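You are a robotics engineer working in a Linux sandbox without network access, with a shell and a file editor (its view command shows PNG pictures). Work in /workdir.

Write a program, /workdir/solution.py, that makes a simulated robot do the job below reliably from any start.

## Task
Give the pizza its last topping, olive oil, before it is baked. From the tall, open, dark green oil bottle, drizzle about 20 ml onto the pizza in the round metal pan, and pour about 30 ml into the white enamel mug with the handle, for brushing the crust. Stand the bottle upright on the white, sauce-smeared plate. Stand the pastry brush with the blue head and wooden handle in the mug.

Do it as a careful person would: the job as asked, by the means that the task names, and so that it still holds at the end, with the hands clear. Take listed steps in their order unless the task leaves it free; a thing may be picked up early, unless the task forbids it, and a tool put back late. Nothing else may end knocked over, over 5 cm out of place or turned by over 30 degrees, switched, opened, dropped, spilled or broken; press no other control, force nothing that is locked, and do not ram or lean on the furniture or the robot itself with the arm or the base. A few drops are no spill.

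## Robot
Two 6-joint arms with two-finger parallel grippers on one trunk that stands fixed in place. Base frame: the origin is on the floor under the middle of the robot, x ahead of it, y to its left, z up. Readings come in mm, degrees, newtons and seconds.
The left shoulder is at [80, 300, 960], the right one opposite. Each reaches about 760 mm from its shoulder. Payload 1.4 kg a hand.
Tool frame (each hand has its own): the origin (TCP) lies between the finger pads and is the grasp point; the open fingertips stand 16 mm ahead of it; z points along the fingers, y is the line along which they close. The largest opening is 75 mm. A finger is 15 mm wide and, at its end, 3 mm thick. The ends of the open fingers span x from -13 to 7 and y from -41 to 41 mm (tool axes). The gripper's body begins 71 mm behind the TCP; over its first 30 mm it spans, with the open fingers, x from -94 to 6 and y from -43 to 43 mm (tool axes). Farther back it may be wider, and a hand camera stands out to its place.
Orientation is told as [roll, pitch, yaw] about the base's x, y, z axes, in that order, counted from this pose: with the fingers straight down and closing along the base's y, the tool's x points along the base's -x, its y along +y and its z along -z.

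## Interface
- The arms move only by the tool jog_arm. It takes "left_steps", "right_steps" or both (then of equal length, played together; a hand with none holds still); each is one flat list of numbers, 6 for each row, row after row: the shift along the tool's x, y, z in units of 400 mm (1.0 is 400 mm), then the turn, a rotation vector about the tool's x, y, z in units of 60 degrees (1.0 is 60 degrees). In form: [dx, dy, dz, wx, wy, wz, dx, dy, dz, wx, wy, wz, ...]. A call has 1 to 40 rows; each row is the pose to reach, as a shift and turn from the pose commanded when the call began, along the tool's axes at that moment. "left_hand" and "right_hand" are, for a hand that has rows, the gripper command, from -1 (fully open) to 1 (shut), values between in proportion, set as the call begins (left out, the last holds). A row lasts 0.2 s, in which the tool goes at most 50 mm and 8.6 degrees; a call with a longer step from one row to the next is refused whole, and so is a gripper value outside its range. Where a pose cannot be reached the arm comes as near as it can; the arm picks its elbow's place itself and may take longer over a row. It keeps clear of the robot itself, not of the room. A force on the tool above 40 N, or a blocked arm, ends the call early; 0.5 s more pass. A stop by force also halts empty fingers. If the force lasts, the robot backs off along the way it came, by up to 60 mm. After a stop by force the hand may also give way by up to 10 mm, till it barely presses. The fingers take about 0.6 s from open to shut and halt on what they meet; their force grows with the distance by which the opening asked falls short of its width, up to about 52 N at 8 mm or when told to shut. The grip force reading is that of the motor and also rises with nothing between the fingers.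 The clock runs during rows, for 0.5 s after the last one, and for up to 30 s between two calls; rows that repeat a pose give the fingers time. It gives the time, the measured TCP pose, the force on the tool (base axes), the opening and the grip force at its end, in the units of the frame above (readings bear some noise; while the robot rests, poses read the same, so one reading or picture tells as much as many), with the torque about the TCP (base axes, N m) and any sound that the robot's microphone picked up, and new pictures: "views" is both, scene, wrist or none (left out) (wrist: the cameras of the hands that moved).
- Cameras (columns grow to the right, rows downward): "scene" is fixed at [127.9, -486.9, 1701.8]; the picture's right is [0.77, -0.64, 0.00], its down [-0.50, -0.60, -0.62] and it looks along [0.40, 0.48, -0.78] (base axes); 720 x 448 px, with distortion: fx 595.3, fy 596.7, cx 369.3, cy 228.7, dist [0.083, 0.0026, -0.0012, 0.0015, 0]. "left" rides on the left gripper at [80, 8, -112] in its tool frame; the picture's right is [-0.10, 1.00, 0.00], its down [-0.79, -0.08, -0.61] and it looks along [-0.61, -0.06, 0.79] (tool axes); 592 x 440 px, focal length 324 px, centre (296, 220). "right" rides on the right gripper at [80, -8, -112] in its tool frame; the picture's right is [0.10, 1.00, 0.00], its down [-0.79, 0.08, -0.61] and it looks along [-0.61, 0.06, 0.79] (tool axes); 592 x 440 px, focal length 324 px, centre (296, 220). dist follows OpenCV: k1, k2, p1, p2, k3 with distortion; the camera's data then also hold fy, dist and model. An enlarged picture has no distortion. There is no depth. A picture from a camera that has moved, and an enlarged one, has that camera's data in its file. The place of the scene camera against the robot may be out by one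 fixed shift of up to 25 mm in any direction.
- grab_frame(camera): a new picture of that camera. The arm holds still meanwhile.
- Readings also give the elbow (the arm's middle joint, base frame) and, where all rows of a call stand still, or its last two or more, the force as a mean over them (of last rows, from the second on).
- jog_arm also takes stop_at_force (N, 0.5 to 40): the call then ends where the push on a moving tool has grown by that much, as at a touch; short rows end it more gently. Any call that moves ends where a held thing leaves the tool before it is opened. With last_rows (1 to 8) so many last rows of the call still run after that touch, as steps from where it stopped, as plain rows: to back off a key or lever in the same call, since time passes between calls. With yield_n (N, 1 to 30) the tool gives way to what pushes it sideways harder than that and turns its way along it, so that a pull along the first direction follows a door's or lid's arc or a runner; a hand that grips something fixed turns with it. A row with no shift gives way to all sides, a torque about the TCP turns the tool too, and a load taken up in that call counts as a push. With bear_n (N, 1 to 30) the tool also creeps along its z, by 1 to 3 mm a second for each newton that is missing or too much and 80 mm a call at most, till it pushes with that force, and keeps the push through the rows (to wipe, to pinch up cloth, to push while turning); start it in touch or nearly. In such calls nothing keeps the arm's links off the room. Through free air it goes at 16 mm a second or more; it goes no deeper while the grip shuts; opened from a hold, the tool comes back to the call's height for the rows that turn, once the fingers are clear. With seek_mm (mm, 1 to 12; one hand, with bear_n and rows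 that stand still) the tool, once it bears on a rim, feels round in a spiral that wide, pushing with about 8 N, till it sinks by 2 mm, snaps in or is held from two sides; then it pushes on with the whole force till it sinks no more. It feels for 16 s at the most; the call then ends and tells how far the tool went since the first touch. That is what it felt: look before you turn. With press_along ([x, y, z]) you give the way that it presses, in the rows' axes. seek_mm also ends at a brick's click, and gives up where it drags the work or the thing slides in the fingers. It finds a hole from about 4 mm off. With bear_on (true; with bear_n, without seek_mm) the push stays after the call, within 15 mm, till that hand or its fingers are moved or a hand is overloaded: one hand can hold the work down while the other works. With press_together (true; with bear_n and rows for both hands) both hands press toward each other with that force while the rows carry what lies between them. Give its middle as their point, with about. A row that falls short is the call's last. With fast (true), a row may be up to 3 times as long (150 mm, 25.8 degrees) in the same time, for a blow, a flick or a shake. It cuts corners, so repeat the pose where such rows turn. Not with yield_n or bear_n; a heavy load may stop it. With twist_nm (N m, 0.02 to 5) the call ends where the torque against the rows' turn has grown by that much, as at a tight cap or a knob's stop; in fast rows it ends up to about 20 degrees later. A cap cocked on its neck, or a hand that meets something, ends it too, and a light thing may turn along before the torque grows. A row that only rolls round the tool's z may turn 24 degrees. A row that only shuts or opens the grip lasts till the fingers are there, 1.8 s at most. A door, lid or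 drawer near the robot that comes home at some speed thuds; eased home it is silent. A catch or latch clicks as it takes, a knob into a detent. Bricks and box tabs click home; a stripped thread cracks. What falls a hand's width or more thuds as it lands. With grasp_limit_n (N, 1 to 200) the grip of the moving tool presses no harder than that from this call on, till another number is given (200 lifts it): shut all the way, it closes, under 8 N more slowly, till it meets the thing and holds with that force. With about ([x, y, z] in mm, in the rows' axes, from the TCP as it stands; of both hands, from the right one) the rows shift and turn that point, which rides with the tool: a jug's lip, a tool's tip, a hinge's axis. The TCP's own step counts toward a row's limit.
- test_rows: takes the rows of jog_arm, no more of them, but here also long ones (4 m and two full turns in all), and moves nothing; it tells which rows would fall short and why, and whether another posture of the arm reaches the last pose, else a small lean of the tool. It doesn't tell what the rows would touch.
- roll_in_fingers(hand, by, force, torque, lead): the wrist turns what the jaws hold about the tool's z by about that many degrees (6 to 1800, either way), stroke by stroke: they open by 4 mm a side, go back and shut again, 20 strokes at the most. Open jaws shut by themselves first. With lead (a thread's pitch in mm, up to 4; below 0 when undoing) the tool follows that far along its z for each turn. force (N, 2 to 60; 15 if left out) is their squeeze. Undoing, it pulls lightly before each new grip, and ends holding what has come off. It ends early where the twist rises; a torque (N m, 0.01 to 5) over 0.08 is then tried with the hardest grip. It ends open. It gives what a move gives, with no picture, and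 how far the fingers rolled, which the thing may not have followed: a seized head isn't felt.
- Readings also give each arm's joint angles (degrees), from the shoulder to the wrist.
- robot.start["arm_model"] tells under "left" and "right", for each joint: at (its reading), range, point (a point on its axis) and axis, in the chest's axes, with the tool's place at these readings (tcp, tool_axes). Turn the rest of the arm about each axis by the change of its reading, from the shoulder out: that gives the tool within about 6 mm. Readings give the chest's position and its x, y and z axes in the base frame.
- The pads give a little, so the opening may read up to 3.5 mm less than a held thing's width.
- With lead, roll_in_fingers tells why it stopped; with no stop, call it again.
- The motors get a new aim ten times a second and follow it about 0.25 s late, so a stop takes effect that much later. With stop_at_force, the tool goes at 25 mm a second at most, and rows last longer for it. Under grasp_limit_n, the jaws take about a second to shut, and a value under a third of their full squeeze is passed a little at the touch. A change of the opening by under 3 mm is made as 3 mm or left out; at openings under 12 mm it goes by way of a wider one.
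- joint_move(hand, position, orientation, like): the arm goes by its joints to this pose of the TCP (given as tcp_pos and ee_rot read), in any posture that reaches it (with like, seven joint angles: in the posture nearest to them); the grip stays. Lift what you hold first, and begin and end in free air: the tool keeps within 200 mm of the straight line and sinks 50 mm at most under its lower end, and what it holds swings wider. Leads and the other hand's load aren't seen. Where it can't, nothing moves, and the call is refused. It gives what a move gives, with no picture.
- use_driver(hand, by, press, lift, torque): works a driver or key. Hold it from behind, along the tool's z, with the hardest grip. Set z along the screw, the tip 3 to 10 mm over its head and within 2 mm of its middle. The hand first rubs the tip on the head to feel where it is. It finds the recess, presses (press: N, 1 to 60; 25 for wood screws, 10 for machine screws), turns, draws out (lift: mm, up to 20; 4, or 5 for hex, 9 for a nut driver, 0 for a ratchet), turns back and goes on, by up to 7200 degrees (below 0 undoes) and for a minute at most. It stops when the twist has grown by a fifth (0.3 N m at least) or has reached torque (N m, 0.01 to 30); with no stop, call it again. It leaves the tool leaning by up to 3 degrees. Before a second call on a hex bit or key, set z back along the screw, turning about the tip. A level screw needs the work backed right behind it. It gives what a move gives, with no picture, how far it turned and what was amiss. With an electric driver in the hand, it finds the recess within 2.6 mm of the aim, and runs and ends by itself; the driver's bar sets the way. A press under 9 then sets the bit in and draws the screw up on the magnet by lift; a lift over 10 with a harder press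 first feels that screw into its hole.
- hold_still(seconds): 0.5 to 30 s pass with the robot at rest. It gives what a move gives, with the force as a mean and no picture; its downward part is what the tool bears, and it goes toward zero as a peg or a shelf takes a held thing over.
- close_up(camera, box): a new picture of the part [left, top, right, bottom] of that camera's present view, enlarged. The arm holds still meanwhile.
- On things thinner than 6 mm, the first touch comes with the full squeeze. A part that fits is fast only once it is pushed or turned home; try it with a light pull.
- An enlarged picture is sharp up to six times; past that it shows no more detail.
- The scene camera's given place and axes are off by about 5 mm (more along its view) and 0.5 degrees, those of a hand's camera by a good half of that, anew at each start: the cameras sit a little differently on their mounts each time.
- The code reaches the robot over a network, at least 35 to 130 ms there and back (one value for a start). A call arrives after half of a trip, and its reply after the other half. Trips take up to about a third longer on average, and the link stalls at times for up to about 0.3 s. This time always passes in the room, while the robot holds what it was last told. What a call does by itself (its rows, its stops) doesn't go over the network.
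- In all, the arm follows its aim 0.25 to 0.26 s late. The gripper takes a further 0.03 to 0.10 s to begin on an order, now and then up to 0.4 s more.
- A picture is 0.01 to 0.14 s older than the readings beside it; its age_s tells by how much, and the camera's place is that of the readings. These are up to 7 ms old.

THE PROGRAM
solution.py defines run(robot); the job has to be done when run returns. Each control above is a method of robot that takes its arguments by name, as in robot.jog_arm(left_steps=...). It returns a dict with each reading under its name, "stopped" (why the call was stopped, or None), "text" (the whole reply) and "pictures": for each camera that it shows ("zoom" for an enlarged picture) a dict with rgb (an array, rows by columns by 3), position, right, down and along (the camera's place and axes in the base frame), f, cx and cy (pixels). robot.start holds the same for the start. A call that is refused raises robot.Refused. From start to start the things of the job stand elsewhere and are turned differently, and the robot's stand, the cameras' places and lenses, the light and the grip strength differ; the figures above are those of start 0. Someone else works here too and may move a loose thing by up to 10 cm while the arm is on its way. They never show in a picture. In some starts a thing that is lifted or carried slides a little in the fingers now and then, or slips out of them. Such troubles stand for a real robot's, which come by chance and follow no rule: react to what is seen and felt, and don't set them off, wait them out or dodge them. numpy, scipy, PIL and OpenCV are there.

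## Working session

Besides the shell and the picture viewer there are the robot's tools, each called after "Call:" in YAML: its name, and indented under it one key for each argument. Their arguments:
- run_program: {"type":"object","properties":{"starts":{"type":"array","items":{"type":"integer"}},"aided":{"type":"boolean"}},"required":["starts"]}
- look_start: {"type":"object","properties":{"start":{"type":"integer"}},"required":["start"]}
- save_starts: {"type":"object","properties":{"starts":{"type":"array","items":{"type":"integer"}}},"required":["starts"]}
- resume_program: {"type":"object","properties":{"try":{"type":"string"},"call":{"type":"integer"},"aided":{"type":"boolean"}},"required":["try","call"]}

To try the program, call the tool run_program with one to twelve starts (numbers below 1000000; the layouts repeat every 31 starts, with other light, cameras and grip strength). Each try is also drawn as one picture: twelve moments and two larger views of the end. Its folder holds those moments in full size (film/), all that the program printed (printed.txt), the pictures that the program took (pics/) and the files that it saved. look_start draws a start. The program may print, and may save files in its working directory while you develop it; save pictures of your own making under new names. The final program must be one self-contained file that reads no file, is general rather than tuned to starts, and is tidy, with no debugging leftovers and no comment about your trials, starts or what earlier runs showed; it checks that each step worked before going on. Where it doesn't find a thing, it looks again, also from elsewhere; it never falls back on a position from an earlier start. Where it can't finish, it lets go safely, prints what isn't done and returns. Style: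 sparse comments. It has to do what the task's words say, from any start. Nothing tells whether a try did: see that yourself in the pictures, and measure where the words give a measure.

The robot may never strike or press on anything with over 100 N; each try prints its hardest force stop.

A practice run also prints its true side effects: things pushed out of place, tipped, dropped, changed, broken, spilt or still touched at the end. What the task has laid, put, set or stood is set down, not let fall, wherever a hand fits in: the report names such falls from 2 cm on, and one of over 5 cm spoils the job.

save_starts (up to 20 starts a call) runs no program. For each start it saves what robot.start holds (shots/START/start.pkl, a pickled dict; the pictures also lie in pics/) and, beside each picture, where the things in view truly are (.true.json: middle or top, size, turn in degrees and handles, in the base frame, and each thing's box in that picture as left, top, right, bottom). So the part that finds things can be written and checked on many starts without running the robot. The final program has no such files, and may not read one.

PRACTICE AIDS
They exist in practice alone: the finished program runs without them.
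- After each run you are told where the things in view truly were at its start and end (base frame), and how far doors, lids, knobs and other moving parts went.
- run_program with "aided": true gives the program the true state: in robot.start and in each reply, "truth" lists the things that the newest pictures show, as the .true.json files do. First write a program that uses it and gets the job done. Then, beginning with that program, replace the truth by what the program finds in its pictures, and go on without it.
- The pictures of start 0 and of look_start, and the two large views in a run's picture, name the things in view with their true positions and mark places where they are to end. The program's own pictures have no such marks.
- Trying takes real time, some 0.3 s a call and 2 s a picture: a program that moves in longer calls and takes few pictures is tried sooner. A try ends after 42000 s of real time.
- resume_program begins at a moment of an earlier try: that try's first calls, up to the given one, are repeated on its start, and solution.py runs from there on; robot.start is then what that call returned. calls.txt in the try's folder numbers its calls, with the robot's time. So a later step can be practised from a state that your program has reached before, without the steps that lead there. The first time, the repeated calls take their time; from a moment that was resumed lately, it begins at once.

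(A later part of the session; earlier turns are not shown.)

```bash
cd /workdir; cat src/calib.py src/plan.py
```

```text
def features(view):
    """Rays and descriptors, taken from the picture and from its top-down rectification."""
    sift = cv2.SIFT_create(2000, contrastThreshold=0.012, enable_precise_upscale=True)
    grey = cv2.cvtColor(view.rgb, cv2.COLOR_RGB2GRAY)
    plain = np.array([[1, 0, -view.centre[0]], [0, 1, -view.centre[1]], [0, 0, view.f]])
    flat = view.T[:3, :3].T @ [[1, 0, -520], [0, -1, 520], [0, 0, -280]]
    rays, codes = [], []
    for to_ray, size in ((plain, grey.shape), (flat, (1040, 1040))):
        ray = np.dstack([*np.mgrid[:size[0], :size[1]][::-1], np.ones(size)]) @ to_ray.T
        uv = (ray[..., :2] / np.maximum(ray[..., 2:], 1.0) * view.f + view.centre).astype(np.float32)
        free = cv2.erode(cv2.remap(view.free, uv, None, cv2.INTER_NEAREST), np.ones((7, 7))) * (ray[..., 2] > 1.0)
        x, y, w, h = cv2.boundingRect(free.astype(np.uint8))
        if min(w, h) < 50:
            continue
        image = cv2.remap(grey, uv[y:y + h, x:x + w], None, cv2.INTER_CUBIC, borderMode=cv2.BORDER_REPLICATE)
        points, found = sift.detectAndCompute(image, free[y:y + h, x:x + w].astype(np.uint8))
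        if len(points) >= 20:
            rays.append(unit(np.array([[p.pt[0] + x, p.pt[1] + y, 1.0] for p in points]) @ to_ray.T))
            codes.append(np.sqrt(found / found.sum(1, keepdims=True)))
    return list(zip(rays, codes))


def epipolar(Ti, Tj, A, B):
    """Angular miss of matched rays and its derivative by the turn and shift of both cameras."""
    a, b, base = A @ Ti[:3, :3].T, B @ Tj[:3, :3].T, Tj[:3, 3] - Ti[:3, 3]
    u, v = np.cross(b, base), np.cross(base, a)
    size = np.sqrt((u * u + v * v).sum(1))[:, None]
    normal = np.cross(a, b) / size
    miss = normal @ base
    normal -= np.outer(miss, base) / (base @ base)
    return miss, np.c_[np.cross(a, u) / size, -normal, np.cross(b, v) / size, normal]


def matches(views):
    found, pairs = [features(view) for view in views], []
    for i, j in itertools.combinations(range(len(views)), 2):
        rays = [np.zeros((0, 6))]
        for (A, a), (B, b) in zip(found[i], found[j]):
            alike = a @ b.T
            rows, best, back = np.arange(len(a)), alike.argmax(1), alike.argmax(0)
            first = alike[rows, best]
            alike[rows, best] = -1.0
            rays.append(np.c_[A, B[best]][(1.0 - first < 0.64 * (1.0 - alike.max(1))) & (back[best] == rows)])
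        A, B = np.hsplit(np.unique(np.vstack(rays), axis=0), 2)
        near = abs(epipolar(views[i].T, views[j].T, A, B)[0]) < 0.14
        A, B = A[near], B[near]
        if len(A) < 15:
            continue
        _, agree = cv2.findEssentialMat(A[:, :2] / A[:, 2:], B[:, :2] / B[:, 2:], np.eye(3), cv2.RANSAC, 0.999, 1 / FOCAL)
        if agree is not None and agree.sum() >= max(14, 0.4 * len(A)):
            pairs.append((i, j, A[agree.ravel() > 0], B[agree.ravel() > 0]))
    return pairs


class Calibration:
    """Fits both arms' errors so that matched rays meet and known rims lie level on one table."""

    def __init__(self, arms, views):
        self.arms, self.views = arms, views
        each = np.r_[np.repeat([0.5, 3.0, 0.3, 2.5], 3), 10.0, 4.0, 3.0]
        # Unknowns: each view's own small error, three rims' shifts, both arms' errors, the table's height.
        self.prior = np.r_[np.tile(np.repeat([math.radians(0.15), 1.0], 3), len(views)), [50.0, 50.0, 0.7] * 3, each, each, 50.0]
        self.x, self.count = np.zeros(len(self.prior)), 6 * len(views) + 9
        self.pairs = matches(views)

    def place_views(self):
        """Sets the views' poses; gives the derivative of poses and rims by the unknowns."""
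        spread = np.eye(self.count, len(self.x))
        spread[self.count - 7::3, -1] = 1.0
        for i, view in enumerate(self.views):
            first, own = self.count + 15 * self.arms.index(view.arm), self.x[6 * i:6 * i + 6]
            view.arm.error = self.x[first:first + 15].copy()
            T = view.arm.camera(view.q, view.told, view.arm.error)
            for k, step in enumerate(np.eye(15) * 0.01):
                U = view.arm.camera(view.q, view.told, view.arm.error + step)
                D = U[:3, :3] @ T[:3, :3].T
                spread[6 * i:6 * i + 6, first + k] = np.r_[(D - D.T)[[2, 0, 1], [1, 2, 0]] / 2, U[:3, 3] - T[:3, 3]] / 0.01
            view.T = pose(turned(np.degrees(own[:3])) @ T[:3, :3], T[:3, 3] + own[3:])
        return spread

    def fit(self, scales, feet=None):
        """Gives the median miss of the matched rays in pixels."""
        for scale in scales:
            spread, terms = self.place_views(), []
            for i, j, A, B in self.pairs:
                miss, J = epipolar(self.views[i].T, self.views[j].T, A, B)
                terms.append((miss * FOCAL, J * FOCAL, min(scale, 0.6) if feet else scale, np.r_[6 * i:6 * i + 6, 6 * j:6 * j + 6]))
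            typical = float(np.median(abs(np.concatenate([term[0] for term in terms]))))
            for k, name in enumerate(feet or ()):
                own = np.arange(3) + self.count - 9 + 3 * k
                foot = feet[name] + spread[own] @ self.x
                for i, view in enumerate(self.views):
                    miss, J = rim_misses(name, view, foot, rim_points(name, view, foot, 3.0 + 2.0 * scale))
                    terms.append((miss, J, scale, np.r_[6 * i:6 * i + 6, own]))
            H, g = np.zeros((self.count, self.count)), np.zeros(self.count)
            for miss, J, width, own in terms:
                weighted = J.T / (width**2 + miss**2)
                H[np.ix_(own, own)] += weighted @ J
                g[own] += weighted @ miss
            self.x -= np.linalg.solve(spread.T @ H @ spread + np.diag(self.prior**-2.0), spread.T @ g + self.x / self.prior**2)
        self.place_views()
        return typical

    def level(self):
        """The median height at which well-spread rays meet."""
        heights = []
        for i, j, A, B in self.pairs:
            Ti, Tj = self.views[i].T, self.views[j].T
            a, b, base = A @ Ti[:3, :3].T, B @ Tj[:3, :3].T, Tj[:3, 3] - Ti[:3, 3]
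            ab = (a * b).sum(1)
            z = Ti[2, 3] + a[:, 2] * (a @ base - ab * (b @ base)) / (1.0 - ab**2 + 1e-9)
            heights += list(z[(ab < 0.985) & (z > 500.0)])
        return float(np.median(heights))


def calibrate(arms, views, middle, half):
    """Sets the arms' errors and the views' poses; gives the table's height."""
    calibration = Calibration(arms, views)
    if len(calibration.pairs) < len(views) // 2:
        raise Failure("the hand cameras show too little")
    calibration.fit((30, 15, 8, 4, 2, 1, 1, 0.6, 0.6, 0.6))
    start = np.array([*middle, calibration.level() - 8.0])
    fits = {name: fit_rim(name, views, rim_candidates(name, views, start, half, 1)[0][0], 20.0) for name in RIMS}
    feet = {name: foot for name, (foot, share) in fits.items() if share > 0.3}
    if not feet:
        return start[2]
    table = np.median([foot[2] for foot in feet.values()])
    calibration.fit((3, 2, 2, 1, 1, 1, 0.7, 0.7, 0.7, 0.7), {name: np.r_[foot[:2], table] for name, foot in feet.items()})
    return table + calibration.x[-1]


REST = np.array([-35.0, 0.0, 85.0, 75.0, 90.0, 0.0])
SURVEY = np.array([[-50, 5, 75, 80, 75, -75], [-30, -10, 90, 80, 70, -70], [-5, 25, 55, 80, 50, -60],
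                   [15, 25, 55, 80, 50, -90], [40, -20, 95, 75, 100, -10], [50, -10, 90, 75, 115, 50],
                   [45, -15, 95, 80, 110, 65], [10, -15, 95, 80, 115, 65], REST], float)
SURVEY_AGAIN = np.vstack([(SURVEY[:-2] + SURVEY[1:-1]) / 2.0, REST])
STAND, STAND_HALF = np.array([30.0, 0.0, 600.0]), np.array([135.0, 445.0, 285.0])


def gaps(spheres, others):
    return np.linalg.norm(spheres[:, None, :3] - others[:, :3], axis=2) - spheres[:, 3:] - others[:, 3]


class Space:
    """What an arm keeps clear of: a floor, upright posts (x, y, radius, top) and the other arm at some joint angles."""

    def __init__(self, arm, floor, posts, other, angles, gap):
        """With a gap, the fingers are that far open and may reach down through the floor."""
        self.arm, self.floor, self.gap, self.posts = arm, floor, gap, np.reshape(posts, (-1, 4))
        self.others = np.vstack([NOTHING, *map(other.spheres, angles)])
        self.ghosts = np.vstack([NOTHING, *map(other.ghost, angles)])

    def body_room(self, s):
        p, r = s[:, :3], s[:, 3]
        stand = np.linalg.norm(np.maximum(abs(p[:-3] - STAND) - STAND_HALF, 0.0), axis=1) - r[:-3]
        shoulder = np.linalg.norm(p[:-7] - shoulder_of(self.arm.hand), axis=1) - r[:-7] - 57.0
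        mast = np.hypot(p[:, 0] + 25.0, p[:, 1]) - r - 70.0
        return min(stand.min(), shoulder.min(), mast.min(), gaps(s[:-10], s[-4:]).min() + 10.0)

    def room(self, q):
        s = self.arm.spheres(q, self.gap)
        p, r = s[:, :3], s[:, 3]
        body, apart = self.body_room(s), gaps(s, self.others).min(initial=999.0)
        room = min(body, apart - 10.0, (p[:, 2] - r)[6 if self.gap else 0:].min() - self.floor,
                   *(2.0 * abs(q - barred).max() - 20.0 for barred in self.arm.barred))
        if len(self.posts):
            aside = np.linalg.norm(p[:, None, :2] - self.posts[:, :2], axis=2) - self.posts[:, 2]
            room = min(room, (np.hypot(np.maximum(aside, 0.0), np.maximum(p[:, 2:] - self.posts[:, 3], 0.0)) - r[:, None]).min())
        if body < 45.0 or apart < 160.0:
            ghost = self.arm.ghost(q)
            room = min(room, self.body_room(ghost), gaps(ghost, self.ghosts).min(initial=999.0) - 3.0)
        return room

    def route(self, start, goal, margin=25.0, allowed=lambda q: True):
        """Joint waypoints from start to goal, found by two growing trees, or None."""
        ends = [(q, self.room(q) - 3.0) for q in (start, goal)]

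        def fine(q):
            need = min(margin, *(room + 0.5 * abs(q - end).max() for end, room in ends))
            return self.room(q) > need and allowed(q)

        clear = lambda a, b: all(fine(q) for q in between(a, b, 3.0))
        if clear(start, goal):
            return [goal]
        random, trees = np.random.default_rng(0), ([[start]], [[goal]])
        low, high = (LIMITS + self.arm.error[:6, None] + [3.0, -3.0]).T
        for n in range(1500):
            target = start + (goal - start) * random.uniform() + random.normal(0.0, 12.0 + 0.04 * n, 6)
            target, reached = np.clip(target, low, high), []
            for tree in trees:
                branch = min(tree, key=lambda nodes: abs(nodes[-1] - target).max())
                steps = between(branch[-1], target, 3.0)
                free = list(itertools.takewhile(fine, steps))
                if len(free) == len(steps):
                    reached.append(branch + [target])
                if len(free) > 2:
                    tree.append(branch + [free[-1]])
            if len(reached) == 2:
                nodes, path = reached[0] + reached[1][-2::-1], []
                while len(nodes) > 1:
                    far = next((k for k in range(len(nodes) - 1, 1, -1) if clear(nodes[0], nodes[k])), 1)
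                    nodes = nodes[far:]
                    path.append(nodes[0])
                return path
        return None


def rise(arm, height):
    """Go straight up, leaning the fingers forward only where the wrist needs it."""
    T, path = arm.tool(), []
    across, lean = rz(SIDE[arm.hand] * arm.aim[0])[:, 1], 0.0
    for z in np.arange(T[2, 3] + 15.0, height + 15.0, 15.0):
        for lean in np.arange(lean, 60.0, 2.0):
            q, room = arm.solve(pose(turned(-lean * across) @ T[:3, :3], [*T[:2, 3], z]))
            if room > 0.0:
                path.append(q)
                break
    if path:
        arm.follow(path)
```

```bash
cd /workdir; cat src/find.py
```

```text
# Rims: radius, height over the table, and the brightness across them from inside to outside.
RIMS = {"pan": (180.6, 44.0, (-0.5, 1.0, -0.5)), "plate": (99.3, 19.0, (1.0, 0.0, -1.0)),
        "mug": (43.0, 78.0, (0.5, -1.0, 0.5))}


def edge_field(log, free, blur):
    """Edge directions as doubled angles, with a strength that saturates."""
    soft = cv2.GaussianBlur(log, (0, 0), max(0.8, blur / 2.0))
    gx, gy = cv2.Sobel(soft, -1, 1, 0) / 8.0, cv2.Sobel(soft, -1, 0, 1) / 8.0
    xx, yy, xy = (gx * gx).mean(2), (gy * gy).mean(2), (gx * gy).mean(2)
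    size = np.sqrt(xx + yy) + 1e-6
    weight = cv2.erode(free, np.ones((5, 5))) / (size * (size + 0.03 / max(1.0, blur / 1.6)))
    return cv2.GaussianBlur(np.dstack([(xx - yy) * weight, 2.0 * xy * weight]), (0, 0), blur)


def grid(middle, half, step):
    across = np.arange(-round(half / step), round(half / step) + 1) * step
    return np.dstack(np.meshgrid(middle[0] + across, middle[1] + across))


def spread(view, image, xy, z):
    """The picture laid onto a level grid, and where it was seen."""
    uv = view.project(np.dstack([xy, np.full(xy.shape[:2], z)])).astype(np.float32)
    return cv2.remap(image, uv, None, cv2.INTER_LINEAR), cv2.remap(view.free, uv, None, cv2.INTER_LINEAR)


def peaks(score, count, apart):
    score, found = score.copy(), []
    for _ in range(count):
        i, j = np.unravel_index(score.argmax(), score.shape)
        found.append((i, j))
        score[max(0, i - apart):i + apart + 1, max(0, j - apart):j + apart + 1] = -9.0
    return found


def ring(centre, radius, count=90):
    turn = np.arange(count) * 2.0 * math.pi / count
    return centre + radius * np.c_[np.cos(turn), np.sin(turn), np.zeros(count)]


def rim_points(name, view, foot, reach):
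    """Where a rim shows within reach (mm) of its expected place: ring indices, pixels, normals, count in view."""
    radius, height, profile = RIMS[name]
    uv = view.project(ring(foot + height * UP, radius))
    along = unit(np.roll(uv, -1, 0) - np.roll(uv, 1, 0))
    normal = np.c_[-along[:, 1], along[:, 0]]
    pixel = view.f / np.linalg.norm(foot + height * UP - view.T[:3, 3])
    side, far = int(4 * max(2.0, 2.6 * pixel)), int(4 * max(2.0, reach * pixel))
    offsets = np.arange(-far - side, far + side + 1) / 4.0
    grey = cv2.GaussianBlur(view.log.mean(2), (0, 0), max(0.6, side / 16.0))
    across = sample(grey, uv[:, None] + normal[:, None] * offsets[:, None])
    answer = sum(w * across[:, k * side:k * side + 2 * far + 1] for k, w in enumerate(profile))
    best, seen = answer.argmax(1), sample(view.free, uv) > 0.99
    good = seen & (answer.max(1) > 0.07) & (best > 0) & (best < 2 * far)
    return np.flatnonzero(good), (uv + normal * offsets[best + side, None])[good], normal[good], seen.sum()


def rim_misses(name, view, foot, points):
    """Pixel misses, and their derivative by the camera's turn and shift and by the foot point."""
    radius, height, _ = RIMS[name]
    rim, normal = ring(foot + height * UP, radius)[points[0]], points[2]
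    uv, away = view.project(rim), rim - view.T[:3, 3]
    pull = np.c_[normal * view.f, -(normal * (uv - view.centre)).sum(1)] @ view.T[:3, :3].T / (away @ view.T[:3, 2:3])
    return ((uv - points[1]) * normal).sum(1), np.c_[np.cross(pull, away), -pull, pull]


def fit_rim(name, views, foot, loose):
    """The fitted foot point and the share of the visible rim that agrees with it."""
    level, share = foot[2], 0.0
    for reach in (8.0, 6.0, 4.0):
        marks = [(view, rim_points(name, view, foot, reach)) for view in views]
        if sum(len(points[0]) for _, points in marks) < 20:
            return foot, 0.0
        for _ in range(4):
            rows = [np.c_[rim_misses(name, view, foot, points)] * np.linalg.norm(foot - view.T[:3, 3]) / view.f
                    for view, points in marks]
            miss, J = np.vstack(rows)[:, 0], np.vstack(rows)[:, 7:]
            weighted = J.T / (1.0 + (4.0 * miss / reach) ** 2)
            foot = foot - np.linalg.solve(weighted @ J + np.diag([0.01, 0.01, loose**-2]),
                                          weighted @ miss + UP * (foot[2] - level) / loose**2)
        share = (abs(miss) < 1.5).sum() / (sum(points[3] for _, points in marks) + 10.0)
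    return foot, share


def rim_candidates(name, views, middle, half, count):
    radius, height, _ = RIMS[name]
    xy = grid(middle, half + radius, 3.0)
    field, seen = 0.0, 0.0
    for view in views:
        log, free = spread(view, view.log, xy, middle[2] + height)
        field, seen = field + edge_field(log, free, 1.2), seen + free
    x, y = grid((0.0, 0.0), radius + 6.0, 3.0).transpose(2, 0, 1)
    r = np.hypot(x, y) + 1e-6
    band = np.exp(-((r - radius) / 3.0) ** 2)
    band /= band.sum()
    blend = lambda image, kernel: cv2.filter2D(np.ascontiguousarray(image), -1, kernel, borderType=cv2.BORDER_CONSTANT)
    score = blend(field[..., 0], band * (x * x - y * y) / r**2) + blend(field[..., 1], band * 2 * x * y / r**2)
    score /= blend(seen, band) + 0.25 * math.sqrt(len(views))
    score[abs(xy - middle[:2]).max(2) > half] = -9.0
    return [(np.array([*xy[i, j], middle[2]]), score[i, j]) for i, j in peaks(score, count, 6)]


# The bottle's sections: height, outer half-width, squareness. Its labels are on the -y and +y faces.
SECTIONS = np.array([[0, 29, 4.8], [4, 31, 4.8], [192, 31, 4.8], [202, 28.5, 3.6], [215, 20.5, 2.4], [228, 13.6, 2],
                     [288, 13.6, 2]])
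TALL, WALL, BOTTOM = 288.0, 3.0, 8.0
LABELS = ((-1.0, 25.5, (89.0, 165.0), (20.0, 165.0)), (1.0, 22.0, (37.0, 144.5), (37.0, 144.5)))


def section(z, inset=0.0, count=72):
    half, power = (np.interp(z, SECTIONS[:, 0], column) for column in SECTIONS.T[1:])
    way = ring(np.zeros(3), 1.0, count)
    return way * (half - inset) / (abs(way) ** power).sum(1, keepdims=True) ** (1.0 / power) + z * UP


def face_at(x):
    return 31.0 * (1.0 - abs(x / 31.0) ** 4.8) ** (1 / 4.8)


def shell(heights, inset):
    """Points, normals and upward tangents of the glass, section by section."""
    points = np.array([section(z, inset) for z in heights])
    up = unit(np.array([section(z + 1.0, inset) - section(z - 1.0, inset) for z in heights]))
    return points, unit(np.cross(np.roll(points, -1, 1) - np.roll(points, 1, 1), up)), up


SHELLS = shell(np.arange(10.0, 284.0, 7.0), 0.0), shell(np.arange(14.0, 190.0, 10.0), WALL)


def bottle_edges(eye):
    """Points and directions of the edges that show from the eye, all in the bottle's frame."""
    parts = []
    for points, normals, up in SHELLS:
        facing, rows = abs((normals * unit(eye - points)).sum(2)), np.arange(len(points))
        left = np.cross(eye, points)[..., 2] > 0.0
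        for side in (left, ~left):
            pick = np.where(side, facing, 9.0).argmin(1)
            parts.append(np.c_[points[rows, pick], up[rows, pick]][facing[rows, pick] < 0.15])
    for z, count in ((1.5, 36), (TALL, 12)):
        loop = section(z, count=count)
        loop = np.c_[loop, unit(np.roll(loop, -1, 0) - np.roll(loop, 1, 0))]
        parts.append(loop[(loop[:, :2] @ eye[:2] > 0.0) | (z == TALL)])
    for side, half, levels, (low, high) in LABELS:
        if side * eye[1] - 31.0 > 0.2 * abs(eye[0]):
            parts.append([[x, side * face_at(x), z, 1, 0, 0] for z in levels for x in np.linspace(4.0 - half, half - 4.0, 12)])
            parts.append([[x, side * face_at(x), z, 0, 0, 1] for x in (-half, half) for z in np.linspace(low + 4, high - 4, 14)])
    return np.hsplit(np.vstack(parts), 2)


def edge_votes(view, points, ways, blur):
    """How well the picture's edges follow the given ones (blur in pixels), and which of them are in view."""
    if blur not in view.fields:
        view.fields[blur] = np.dstack([edge_field(view.log, view.free, blur), view.free])
    uv = view.project(points)
    x, y = np.moveaxis(unit(view.project(points + ways) - uv), -1, 0)
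    field = sample(view.fields[blur], uv)
    return field[..., 0] * (y * y - x * x) - field[..., 1] * 2.0 * x * y, field[..., 2]


def bottle_score(views, B, blur, shifts=np.zeros((1, 3))):
    """Mean edge agreement of the bottle at pose B, for each shift; blur in mm."""
    votes, seen = 0.0, 40.0
    for view in views:
        points, ways = bottle_edges(apply(inv(B), view.T[:3, 3]))
        pixels = blur * view.f / np.linalg.norm(apply(B, 140.0 * UP) - view.T[:3, 3])
        pixels = 1.5 ** max(0, round(math.log(pixels, 1.5)))
        vote, free = edge_votes(view, apply(B, points) + shifts[:, None], ways @ B[:3, :3].T, pixels)
        votes, seen = votes + vote.sum(1), seen + free.sum(1)
    return votes / seen


def climb(score, steps, rounds=4):
    """The offsets from zero, found by a shrinking pattern search, at which the score is highest."""
    x, best = np.zeros(len(steps)), score(np.zeros(len(steps)))
    for size in 0.5 ** np.arange(rounds):
        for _ in range(8):
            before = x
            for step in np.diag(steps) * size:
                for trial in (x + step, x - step):
                    value = score(trial)
                    if value > best:
                        x, best = trial, value
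                        break
            if x is before:
                break
            value = score(2.0 * x - before)
            if value > best:
                x, best = 2.0 * x - before, value
    return x, best


def standing(x):
    return pose(rz(x[3]), x[:3])


def fit_bottle(views, B, reach=0.0, turns=(0.0,)):
    """The pose and score of a standing bottle near B."""
    views = [view for view in views if sample(view.free, view.project(apply(B, np.outer([20, 80, 140, 200], UP)))).any()]
    if not views:
        return B, 0.0
    shifts = np.c_[grid((0.0, 0.0), reach, 3.0).reshape(-1, 2), np.zeros((2 * round(reach / 3.0) + 1) ** 2)]
    scores = np.array([bottle_score(views, B @ standing([0, 0, 0, turn]), 2.5, shifts) for turn in turns])
    fits = []
    for k in np.argsort(-scores.max(1))[:3]:
        C = shifted(shifts[scores[k].argmax()]) @ B @ standing([0, 0, 0, turns[k]])
        for blur in (2.5, 1.0):
            held = lambda x: 0.002 * (C[2, 3] + x[2] - B[2, 3]) ** 2
            x, score = climb(lambda x: bottle_score(views, C @ standing(x), blur)[0] - held(x), [blur, blur, 1.0, 2 * blur], 3)
            C = C @ standing(x)
        fits.append((C, score))
    return max(fits, key=lambda fit: fit[1])


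def tint(view, table, weights, low, high):
    """A 0..1 map of one colour contrast, counted from the table's own colour."""
    contrast = cv2.GaussianBlur(view.log, (0, 0), 0.7) @ np.float32(weights)
    patch, free = spread(view, contrast, grid((560.0, 60.0), 500.0, 10.0), table)
    bright = spread(view, view.log.min(2), grid((560.0, 60.0), 500.0, 10.0), table)[0][free > 0.99]
    neutral = np.median(patch[free > 0.99][bright >= np.median(bright)]) if len(bright) > 30 else 0.0
    return np.clip((contrast - np.clip(neutral, -0.15, 0.15) - low) / (high - low), 0.0, 1.0).astype(np.float32)


def find_bottle(views, middle, half):
    xy, green, seen = grid(middle, half, 5.0), 0.0, 3.0
    for view in views:
        image = tint(view, middle[2], (-0.6, 1.0, -0.4), 0.06, 0.16)
        for z in (25.0, 60.0, 100.0, 140.0, 180.0, 210.0):
            value, free = spread(view, image, xy, middle[2] + z)
            green, seen = green + value * free, seen + free
    score = cv2.GaussianBlur(green / seen, (0, 0), 3.0)
    places = [(i, j) for i, j in peaks(score, 3, 8) if score[i, j] > 0.7 * score.max()]
    fits = [fit_bottle(views, shifted([*xy[i, j], middle[2]]), 27.0, np.arange(0.0, 360.0, 12.0)) for i, j in places]
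    return max(fits, key=lambda fit: fit[1]) if fits else (shifted(middle), 0.0)


def brush_masks(u, v):
    """Weights for wood and for blue at places along and across the brush; its head is at +u."""
    box = lambda low, high, half: (np.clip(np.minimum(u - low, high - u) / 3.0 + 0.5, 0, 1)
                                   * np.clip((half - abs(v)) / 3.0 + 0.5, 0, 1))
    masks = []
    for low, high, half in ((-102.0, 44.0, 9.0), (44.0, 103.0, 18.0)):
        inner, outer = box(low, high, half), box(low - 10.0, high + 10.0, half + 12.0)
        masks.append(inner / inner.sum() - (outer - inner) / (outer - inner).sum())
    return masks


def brush_tints(view, table):
    wood = tint(view, table, (1, 0, -1), 0.15, 0.35) * (1.0 - tint(view, table, (1, -1, 0), 0.45, 0.6))
    return np.dstack([wood, tint(view, table, (0, -1, 1), 0.18, 0.33)]) - 0.5


def find_brush(views, middle, half, near=None):
    """The pose of a lying brush and its score. If it is known to lie near a pose, a part of it will do."""
    z, maps = middle[2] + 6.0, [brush_tints(view, middle[2]) for view in views]

    def mosaic(xy):
        total, seen = 0.0, 0.02
        for view, image in zip(views, maps):
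            value, free = spread(view, image, xy, z)
            weight = free * (400.0 / np.linalg.norm(np.dstack([xy, np.full(free.shape, z)]) - view.T[:3, 3], axis=2)) ** 2
            total, seen = total + value * weight[..., None], seen + weight
        return (total / seen[..., None]).astype(np.float32), seen > 0.1

    xy, best = grid(middle, half + 110.0, 4.0), (-1.0, middle[:2], 0.0)
    image, kernel = mosaic(xy)[0], grid((0.0, 0.0), 120.0, 4.0)
    for yaw in np.arange(0.0, 360.0, 6.0) if near is None else heading_of(near[:, 0]) + np.arange(-12.0, 13.0, 6.0):
        masks = brush_masks(*(kernel @ rz(yaw)[:2, :2]).transpose(2, 0, 1))
        wood, blue = (cv2.filter2D(image[..., k].copy(), -1, masks[k], borderType=cv2.BORDER_CONSTANT) for k in (0, 1))
        score = np.maximum(wood, 0.0) * (0.4 + np.maximum(blue, 0.0)) * (abs(xy - middle[:2]).max(2) <= half)
        if score.max() > best[0]:
            best = (score.max(), xy.reshape(-1, 2)[score.argmax()], yaw)
    B, xy = standing([*best[1], z, best[2]]), grid(best[1], 135.0, 1.5)
    image, seen = mosaic(xy)
    moved = lambda x: B @ standing([x[0], x[1], 0.0, x[2]])

    def agreement(x):
        masks = np.dstack(brush_masks(*((xy - moved(x)[:2, 3]) @ moved(x)[:2, :2]).transpose(2, 0, 1)))
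        return (image * masks).sum() / max(0.5 * abs(masks)[seen].sum(), 1.7 if near is None else 0.6)

    start = max(np.outer(np.arange(-48.0, 49.0, 6.0), [1, 0, 0]), key=lambda x: agreement(x) - 0.003 * abs(x[0]))
    x, score = climb(lambda x: agreement(start + x) - 0.002 * abs(x[0]), [3.0, 2.0, 2.0])
    return moved(start + x), score


def brush_score(view, table, K, lowest):
    """How well wood and blue show, above the lowest height, where a raised brush at the pose K would have them."""
    if "brush" not in view.fields:
        view.fields["brush"] = brush_tints(view, table) * view.free[..., None]
    u, v = np.meshgrid(np.arange(-112.0, 114.0, 3.0), np.arange(-30.0, 31.0, 2.0))
    side = unit(np.cross(K[:3, 0], K[:3, 3] - view.T[:3, 3]))
    points = K[:3, 3] + u[..., None] * K[:3, 0] + v[..., None] * side * (0.5 + 0.5 * abs(side @ K[:3, 1]))
    return (sample(view.fields["brush"], view.project(points)) * np.dstack(brush_masks(u, v)))[points[..., 2] > lowest].sum()


def fit_held_brush(view, table, K, grip):
    """The pose, near K, of a brush that may have turned and slid between the fingers; None if it is not seen."""
    moved = lambda x: K @ grip @ pose(ry(x[0]), np.zeros(3)) @ inv(grip) @ shifted(x[1:])
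    score = lambda x: brush_score(view, table, moved(x), table) - abs(x) @ [0.008, 0.006, 0.008, 0.008]
    starts = np.array(list(itertools.product(range(-40, 41, 4), range(-32, 33, 8), (-4, 0, 4), [0])), float)
    start = max(starts, key=score)
    step, value = climb(lambda x: score(start + x), [2.0, 4.0, 3.0, 3.0], 3)
    return moved(start + step) if value > 0.2 else None


def clutter_map(views, middle, half):
    """A function that gives 0 for places on the bare table and up to 1 elsewhere."""
    xy, layers = grid(middle, half, 5.0), []
    for view in views:
        log, free = spread(view, cv2.GaussianBlur(view.log, (0, 0), 1.0), xy, middle[2])
        near = np.linalg.norm(xy - view.T[:2, 3], axis=2) < 2.5 * (view.T[2, 3] - middle[2])
        seen = near & (cv2.erode(free, np.ones((3, 3))) > 0.99)
        if seen.sum() > 500:
            odd = log - np.median(log[seen & (log.min(2) >= np.median(log.min(2)[seen]))], axis=0)
            edges = np.linalg.norm(cv2.morphologyEx(log, cv2.MORPH_GRADIENT, np.ones((3, 3))), axis=2)
            layers.append(np.where(seen, np.minimum(1.0, edges + np.ptp(odd, axis=2) + 0.15 * abs(odd.mean(2))), np.nan))
    bare = 1.0 - np.ma.median(np.ma.masked_invalid(layers), axis=0).filled(1.0).astype(np.float32)
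    return lambda points: 1.0 - sample(bare, (points[..., :2] - xy[0, 0]) / 5.0)
```

```bash
cd /workdir; cat src/moves.py src/bench.py
```

```text
GRIP_HEIGHT, NECK_HEIGHT, CARRY = 135.0, 255.0, 20.0
BOTTLE_BALLS = np.array([[0, 0, z, 39] for z in (36, 75, 115, 155, 190)] + [[0, 0, 238, 16], [0, 0, 274, 16]], float)
BRUSH_BALLS = np.array([[u, 0, 0, 18 if u > 40 else 12] for u in range(-92, 100, 22)], float)
BRUSH_TIP, BRUSH_GAP, PLATE_WELL = (103.0, 0.0, 0.0), 44.0, 9.0
# Where the lip goes: how far short of the vessel's middle, and how far to each side.
STROKES = {"pan": ((-45.0, 65.0), (-20.0, 65.0), (0.0, 65.0), (25.0, 65.0), (50.0, 65.0), (70.0, 60.0), (90.0, 45.0)),
           "mug": ((0.0, 0.0),)}


@contextlib.contextmanager
def holding(arm, inside, shape, weight, centre=0.0):
    """Plan as if the arm held a thing whose pose in the tool's frame is inside."""
    before = arm.weight, arm.centre, arm.held
    arm.hold(inside, shape, weight, centre)
    try:
        yield
    finally:
        arm.weight, arm.centre, arm.held = before


def ease(space, poses, enough=-99.0):
    """How comfortably the arm passes these tool poses: 1 is ample, under 0 is impossible."""
    least, before = 9.0, None
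    for T in poses:
        q, room = space.arm.solve(T)
        least = min(least, room / 12.0)
        if least > max(0.0, enough):
            least = min(least, (space.room(q) - 2.0) / 25.0, (84.0 - abs(q[4] - 90.0)) / 15.0)
        if least <= max(0.0, enough) or (before is not None and abs(q - before).max() > 60.0):
            return -1.0
        before = q
    return least


def choose(options):
    """The best of (cost, rate, result), where rate(enough) gives the ease; as (worth, result) or None."""
    best = None
    for cost, rate, result in sorted(options, key=lambda option: option[0]):
        enough = best[0] + cost if best else 0.0
        if enough >= 1.0:
            break
        value = min(1.0, rate(enough))
        if value > max(0.0, enough):
            best = (value - cost, result)
    return best


def worth(choice):
    return choice[0] if choice else -1.0


def steps_at(T, steps):
    return [T @ step for step in steps]


def side_grip(pitch):
    return pose(ry(pitch) @ FLANGE, [0.0, 0.0, GRIP_HEIGHT])


def way_in(grip, back):
    """Steps from above and behind a bottle to its grip; x is the way of approach."""
    return [shifted(by) @ grip for by in ([-back, 0, 70.0], [-62.0, 0, 5.0], [-30.0, 0, 0], [0, 0, 0])]


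def grasp_options(space, B, grip):
    for quarter, back in itertools.product(range(4), (100.0, 66.0)):
        face = standing([0, 0, 0, 90.0 * quarter])
        steps = steps_at(face, way_in(grip, back))
        yield (100.0 - back) / 150.0, functools.partial(ease, space, steps_at(B, steps)), (steps, face)


def landing(space, stand, inside, steps):
    """The rate and the tool poses for setting a held thing down at this pose, and for leaving back along the steps."""
    down = [stand @ shifted([-0.4 * height, 0.0, height]) @ inv(inside) for height in (100.0, 58.0, 0.0)]
    out = [stand @ step @ inv(inside @ steps[-1]) for step in steps]

    def rate(enough):
        with holding(space.arm, inside, NOTHING, 0.0):
            value = ease(space, out, enough)
        return min(value, ease(space, down[:2], enough), space.arm.solve(down[-1])[1] / 12.0) if value > 0.0 else value

    return rate, (down, out)


def plate_options(space, plate, inside):
    """Ways to stand the held bottle on the plate."""
    outward = unit((plate - shoulder_of(space.arm.hand)) * [1, 1, 0])
    for short, turn, back in itertools.product(np.arange(0.0, 29.0, 4.0), range(-70, 71, 10), (100.0, 66.0)):
        stand = standing([*(plate + PLATE_WELL * UP - short * outward), heading_of(outward) + turn])
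        yield short / 40.0 + abs(turn) / 400.0 + (100.0 - back) / 200.0, *landing(space, stand, inside, way_in(inv(inside), back))


class Tipping:
    """Poses of a bottle that tips toward heading, with its lip over the spot at the tilt where oil starts."""

    def __init__(self, hand, spot, aside, sweep, heading, spin, onset):
        self.hand, self.spot, self.aside, self.sweep = hand, spot, aside, sweep
        self.heading, self.spin, self.onset = heading, spin, onset

    def turn(self, tilt):
        return rz(self.heading) @ ry(tilt) @ rz(self.spin)

    def at(self, tilt, across):
        """Across (-1 to 1) turns about the shoulder, so that a stroke leaves the tilt alone."""
        pivot = self.spot + 12.0 * UP - self.turn(self.onset) @ UP * (TALL - GRIP_HEIGHT)
        raised = 105.0 * max(0.0, 1.0 - (tilt / (self.onset - 6.0)) ** 2)
        shoulder = shoulder_of(self.hand)
        swing = rz(math.degrees((self.aside + self.sweep * across) / np.linalg.norm((self.spot - shoulder)[:2])))
        B = pose(self.turn(tilt), pivot + raised * UP - self.turn(tilt) @ UP * GRIP_HEIGHT)
        return pose(swing, shoulder - swing @ shoulder) @ B

    def stages(self):
        """From upright to the deepest tilt, across, and back."""
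        stages = [(part, -1.0) for part in (0.0, 0.25, 0.5, 0.75, 0.92, 1.08)]
        stages += [(1.08, 1.0), (0.75, 1.0), (0.4, 0.5), (0.0, 0.0)] * bool(self.sweep)
        return [(part * self.onset, across) for part, across in stages]


def tipping_options(space, name, foot, inside, onset, wish=0.0, aside=0.0, like=None):
    """Ways to pour: best toward the other arm, like an earlier way, and wish mm short of the vessel's middle."""
    hand = space.arm.hand
    out = unit((foot - shoulder_of(hand)) * [1, 1, 0])
    for (short, sweep), height, side, turn, skew in itertools.product(
            STROKES[name], (125.0, 140.0, 160.0), (-90.0, 90.0), range(-60, 61, 12), (0.0, 8.0, 15.0, 30.0)):
        spot, spin = foot - short * out + height * UP, side * (1.0 - skew / 90.0)
        tip = Tipping(hand, spot, aside, sweep, heading_of(out) + turn - side, spin, onset)
        rate = lambda enough, tip=tip: ease(space, (tip.at(*stage) @ inv(inside) for stage in tip.stages()[::-1]), enough)
        cost = abs(short - wish) / 300.0 + (height - 125.0) / 250.0 + skew / 60.0 + abs(turn) / 1000.0 + 0.3 * (side * SIDE[hand] > 0.0)
        yield cost + (min(0.3, angle(tip.turn(90.0), like.turn(90.0)) / 40.0) if like else 0.0), rate, tip


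def neck_grips():
    for heading, pitch in itertools.product(range(0, 360, 15), (70.0, 55.0, 40.0, 25.0, 10.0)):
        grip = pose(rz(heading) @ ry(pitch) @ FLANGE, NECK_HEIGHT * UP)
        yield (70.0 - pitch) / 400.0, [grip @ shifted(-back * UP) for back in (100.0, 60.0, 0.0)]


def brush_grips(places, leans, rolls):
    """Steps, in the brush's frame, to grips on its handle that have the fingertips at the table."""
    for along, lean, roll, flip in itertools.product(places, leans, rolls, (0.0, 180.0)):
        R = rx(roll) @ ry(lean) @ rz(flip) @ DOWN
        tips = np.array([[-9.0, 0.0, 16.0], [4.0, 0.0, 16.0]]) @ R.T
        grip = pose(R, [along, 0.0, 8.0 * abs(math.sin(math.radians(roll))) - 6.0] - tips[tips[:, 2].argmin()])
        steps = [shifted(0.5 * back * (UP - R[:, 2])) @ grip for back in (100.0, 40.0, 0.0)]
        yield abs(along - places[0]) / 200.0 + abs(lean) / 180.0 + abs(roll) / 35.0, steps


def carry_options(space, start, goal, grips):
    """Ways to take a thing at start, carry it just off the table and leave it at goal."""
    turn = rotvec(start[:3, :3].T @ goal[:3, :3])
    way = [pose(start[:3, :3] @ turned(turn * t), start[:3, 3] * (1 - t) + goal[:3, 3] * t) for t in np.linspace(0, 1, 4)]
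    for cost, steps in grips:
        poses = [start @ steps[0], *(shifted(rise * UP) @ T @ steps[-1] for T in way for rise in (0.0, CARRY)), goal @ steps[0]]
        yield cost, functools.partial(ease, space, poses), steps


def mug_way(mug, heading, lean):
    """Brush poses on the way into the mug, the last one leaning on its rim."""
    R, out = rz(heading) @ ry(90.0 - lean), rz(heading)[:, 0]
    last = 76.0 * math.tan(math.radians(lean)) - 32.0
    return [pose(R, mug + side * out + rise * UP - 103.0 * R[:, 0]) for side, rise in ((0.0, 135.0), (0.3 * last, 80.0), (last, 8.0))]


def brush_in_mug(view, mug):
    poses = [mug_way(mug, heading, lean)[-1] for heading in range(0, 360, 5) for lean in (30.0, 34.0, 38.0, 42.0)]
    return max(brush_score(view, mug[2], K, mug[2] + 85.0) for K in poses) > 0.2


def mug_options(space, mug, inside):
    for heading, lean in itertools.product(range(0, 360, 10), (24.0, 30.0, 36.0)):
        poses = [K @ inv(inside) for K in mug_way(mug, heading, lean)]
        poses.append(shifted(25.0 * UP) @ poses[-1] @ shifted([0.0, 0.0, -60.0]))
        yield (lean - 24.0) / 40.0, functools.partial(ease, space, poses), (poses, None)


def viewpoints(space, target, rise, far, headings=None, hidden=(), seed=0):
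    """Joint angles from which the camera sees the target past the hidden spheres, best first.

    rise, far and headings, each as (wished, tolerance), tell where the camera lies from the target."""
    arm, random, count = space.arm, np.random.default_rng(seed), 6000
    spans = [random.normal(0.0, 1.3, count).clip(-3.0, 3.0) for _ in range(3)]
    up, reach = np.radians(rise[0] + rise[1] * spans[0]), far[0] + far[1] * spans[1]
    round_ = np.radians(random.choice(headings[0], count) + headings[1] * spans[2] if headings else random.uniform(0.0, 360.0, count))
    ways = np.c_[np.cos(up) * np.cos(round_), np.cos(up) * np.sin(round_), np.sin(up)]
    pixels = np.c_[random.uniform(-110.0, 110.0, count), random.uniform(85.0, 115.0, count) - HEIGHT / 2, np.full(count, FOCAL)]
    hidden = np.reshape(hidden, (-1, 4))
    along = np.clip(ways @ (hidden[:, :3] - target).T, 0.0, reach[:, None])
    clear = np.linalg.norm(target + along[..., None] * ways[:, None] - hidden[:, :3], axis=2) > hidden[:, 3]
    frame = lambda ahead, top: np.array([ahead, unit(np.cross(top, ahead)), np.cross(ahead, unit(np.cross(top, ahead)))]).T
    for k in np.argsort(spans[0] ** 2 + spans[1] ** 2 + spans[2] ** 2 * bool(headings) + (pixels[:, 0] / 150.0) ** 2):
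        if not clear[k].all():
            continue
        seen = frame(arm.mount[:3, :3] @ unit(pixels[k]), np.array([-1.0, 0.0, 0.0]))
        for roll in (0.0, -30.0, 30.0, -60.0, 60.0, -90.0, 90.0):
            R = frame(-ways[k], UP) @ rx(roll) @ seen.T
            T = pose(R, target + reach[k] * ways[k] - R @ arm.mount[:3, 3])
            q, room = arm.solve(T)
            if room > 3.0 and abs(q[4] - 90.0) < 72.0 and space.room(q) > 28.0:
                yield q
                break


# How high over the table an arm stays: on its ways, and at its work (as a rule, and if nothing else will do).
HIGH, LOW = 80.0, (38.0, 16.0)
MIDDLE, HALF = (560.0, 100.0), 620.0
THINGS = ("pan", "plate", "mug", "bottle", "brush")
POSTS = (("pan", 185.0, 46.0), ("plate", 101.0, 20.0), ("mug", 46.0, 80.0), ("mug", 78.0, 70.0),
         ("bottle", 39.0, 205.0), ("bottle", 16.0, 290.0))
# For each thing: the height to look at, and the camera's wished rise and distance.
SIGHTS = {"pan": (44.0, (50.0, 12.0), (480.0, 60.0)), "plate": (15.0, (45.0, 12.0), (400.0, 70.0)),
          "mug": (85.0, (50.0, 12.0), (340.0, 60.0)), "bottle": (140.0, (22.0, 9.0), (450.0, 50.0)),
          "brush": (5.0, (60.0, 12.0), (380.0, 60.0))}


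class Bench:
    """Both arms, and the poses of the things that stand on the table."""

    def __init__(self, robot):
        self.arms = [Arm(robot, hand) for hand in SIDE]
        self.table, self.at, self.clutter, self.lost, self.mishaps, self.low = None, {}, None, False, 0, LOW[0]

    def other(self, arm):
        return self.arms[arm is self.arms[0]]

    def space(self, arm, busy=()):
        """Free air, beside the other arm as it is and as it will be (busy)."""
        other = self.other(arm)
        return Space(arm, self.table + HIGH, self.posts(), other, [other.aim, *busy], None)

    def low_space(self, arm, without=None, gap=None):
        return Space(arm, self.table + self.low, self.posts(without), self.other(arm), [], gap)

    def posts(self, without=None):
        return np.array([[*self.at[name][:2, 3], radius, self.table + top] for name, radius, top in POSTS
                         if name in self.at and name != without])

    def travel(self, arm, goal, make_room=True):
        """Go through free air to these joint angles; a bottle stays upright, a brush is not carried over the pizza."""
        if abs(arm.aim - goal).max() < 0.1:
            return
        other, loaded, rules = self.other(arm), arm.weight > 2.0, [lambda q: True]
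        if loaded:
            rules = [lambda q: fk(arm.hand, q)[2, :3] @ unit(arm.held[-1, :3] - arm.held[0, :3]) > 0.93]
        elif len(arm.held):
            apart = lambda q: np.linalg.norm((apply(arm.pose_at(q), arm.held[:, :3].mean(0)) - self.at["pan"][:3, 3])[:2])
            least = min(220.0, apart(arm.aim) - 10.0, apart(goal) - 10.0)
            rules.insert(0, lambda q: apart(q) > least)
        find = lambda: next(filter(None, (self.space(arm).route(arm.aim, goal, allowed=rule) for rule in rules)), None)
        path = find()
        if path is None and make_room and not len(other.held):
            self.travel(other, REST, False)
            path = find()
        if path is None:
            raise Failure(f"no free way for the {arm.hand} arm")
        arm.follow(path, speed=0.7 if loaded else 1.0, rest=1)

    def watch(self, eye, target, rise, far, headings=None, busy=(), seed=0):
        """Bring a camera to see the target, clear of the joint angles (busy) that the other arm will have."""
        other = self.other(eye)
        hidden = [sphere for q in busy or [other.aim] for sphere in other.spheres(q)
                  if np.linalg.norm(sphere[:3] - target) > sphere[3] + 25.0]
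        if "bottle" in self.at and np.linalg.norm((self.at["bottle"][:3, 3] - target)[:2]) > 60.0:
            hidden += list(np.c_[apply(self.at["bottle"], BOTTLE_BALLS[:, :3]), BOTTLE_BALLS[:, 3] + 20.0])
        found = viewpoints(self.space(eye, busy), target, rise, far, headings, hidden, seed + 10 * self.mishaps)
        for q in itertools.islice(found, 0, 12, 3):
            path = self.space(eye).route(eye.aim, q)
            if path:
                eye.follow(path, rest=1)
                return True
        return False

    def meet(self, arm, goals, *view):
        """Bring the arm to the first of its goals; tells whether the other one's camera has the view for all of them."""
        eye = self.other(arm)
        watching = self.watch(eye, *view, goals)
        if not watching:
            self.travel(eye, REST)
        before = eye.aim
        self.travel(arm, goals[0])
        return (watching and eye.aim is before) or self.watch(eye, *view, goals)

    def picture(self, eye, target, zoom=1.0, of_load=False):
        """A view without the other arm and, unless that is what is looked at, its load."""
        view, other = eye.look(target, zoom), self.other(eye)
        view.hide(other.spheres(other.aim)[len(other.held) * of_load:], apply(inv(view.T), target)[2])
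        return view

    def sight(self, name):
        return np.array([*self.at[name][:2, 3], self.table + SIGHTS[name][0]])

    def recognise(self, name, views, half, middle=None):
        """The thing's pose within half (mm) of the middle, or else of its last place; None if it is not seen."""
        middle = np.array([*(self.at[name][:2, 3] if middle is None else middle), self.table])
        near = half < 30.0
        if name == "brush":
            found, score = find_brush(views, middle, half, self.at[name] if near else None)
            return found if score > (0.4 if near else 0.33) else None
        if name == "bottle":
            found, score = fit_bottle(views, self.at[name], half, (-8.0, 0.0, 8.0)) if near else find_bottle(views, middle, half)
            return found if score > 0.28 else None
        feet = [foot for foot, _ in rim_candidates(name, views, middle, half, 3)] + [middle] * near
        foot, share = max((fit_rim(name, views, foot, 0.5) for foot in feet), key=lambda fit: fit[1])
        return shifted(foot) if share > 0.42 else None

    def round_of_views(self, arms, poses, go):
        views = []
        for arm, q in itertools.product(arms, poses):
            go(arm, q)
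            views.append(arm.look())
        return views

    def survey(self):
        """Look over the table, calibrate both arms on what they see and find the things."""
        for arm in self.arms:
            rise(arm, 1085.0)
        for arm in sorted(self.arms, key=lambda arm: -abs(arm.told[1, 3])):
            arm.follow([REST])
        views = []
        for poses in (SURVEY, SURVEY_AGAIN):
            views += self.round_of_views(self.arms, poses, lambda arm, q: arm.follow([q], rest=1))
            self.table = calibrate(self.arms, views, MIDDLE, HALF)
            for arm in self.arms:
                arm.aim = arm.joints()
            found = {name: self.recognise(name, views, HALF, MIDDLE) for name in THINGS}
            self.at = {name: T for name, T in found.items() if T is not None}
            if len(self.at) == len(THINGS):
                self.clutter = clutter_map(views, np.array([*MIDDLE, self.table]), HALF)
                return
        raise Failure("did not find the " + ", ".join(name for name in THINGS if name not in self.at))

    def locate(self, name):
        """Find a thing anew near its last place, from more and more sides."""
        views, target = [], self.sight(name)
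        self.mishaps += 1
        eyes = sorted((arm for arm in self.arms if not len(arm.held)), key=lambda arm: np.linalg.norm(shoulder_of(arm.hand) - target))
        _, up, far = SIGHTS[name]
        for n in range(6):
            eye = eyes[n % len(eyes)]
            wish = ([n * 137.0], 45.0) if views else None
            if self.watch(eye, target, up, (far[0] + 30.0 + 15.0 * n, far[1]), wish, seed=n):
                views.append(self.picture(eye, target))
                found = self.recognise(name, views[-3:], 140.0 + 30.0 * n) if len(views) > (name == "bottle") else None
                if found is not None:
                    self.at[name] = found
                    return
        raise Failure(f"lost sight of the {name}")

    def still_there(self, name, eyes, planned):
        """Look again and keep what is seen; tells whether a plan made for that pose still holds."""
        found = self.recognise(name, [self.picture(eye, self.sight(name)) for eye in eyes], 12.0)
        if found is not None:
            self.at[name] = found
        self.lost = found is None
        return not self.lost and np.linalg.norm((found - planned)[:2, 3]) < 16.0 and angle(found, planned) < 12.0

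    def reach(self, arm, name, steps, gap):
        """Go through the steps (tool poses in the thing's frame), looking before each; False if the thing has moved."""
        planned, other = self.at[name], self.other(arm)
        goals = [arm.solve(planned @ step)[0] for step in steps]
        if name == "bottle":
            sides = [heading_of((planned @ steps[-1])[:, 2]) + turn for turn in (-75.0, 75.0)]
            self.travel(arm, REST)
            eyes = [arm] + [other] * self.meet(arm, goals, self.sight(name), *SIGHTS[name][1:], (sides, 25.0))
        else:
            self.travel(other, REST)
            self.travel(arm, goals[0])
            eyes = [arm]
        for k, step in enumerate(steps[1:]):
            if not self.still_there(name, eyes, planned) or arm.solve(self.at[name] @ steps[-1])[1] < -3.0:
                self.withdraw(arm, [planned @ back for back in steps[:k + 1]])
                if self.lost:
                    self.locate(name)
                return False
            if gap < 75.0 and k == len(steps) - 2:
                arm.open(gap)
            arm.glide(self.at[name] @ step, speed=0.4)
            if name == "bottle" or k < len(steps) - 2:
                arm.settle()
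        return True

    def withdraw(self, arm, poses):
        """Back along the poses from the last to the first, keeping the offset that the tool has from the last."""
        offset = arm.pose_at(arm.aim) @ inv(poses[-1])
        if len(poses) > 1:
            arm.follow([arm.solve(offset @ T)[0] for T in poses[-2::-1]], speed=0.5)
        if arm.gap < 70.0 and not len(arm.held):
            arm.open(75.0)
```

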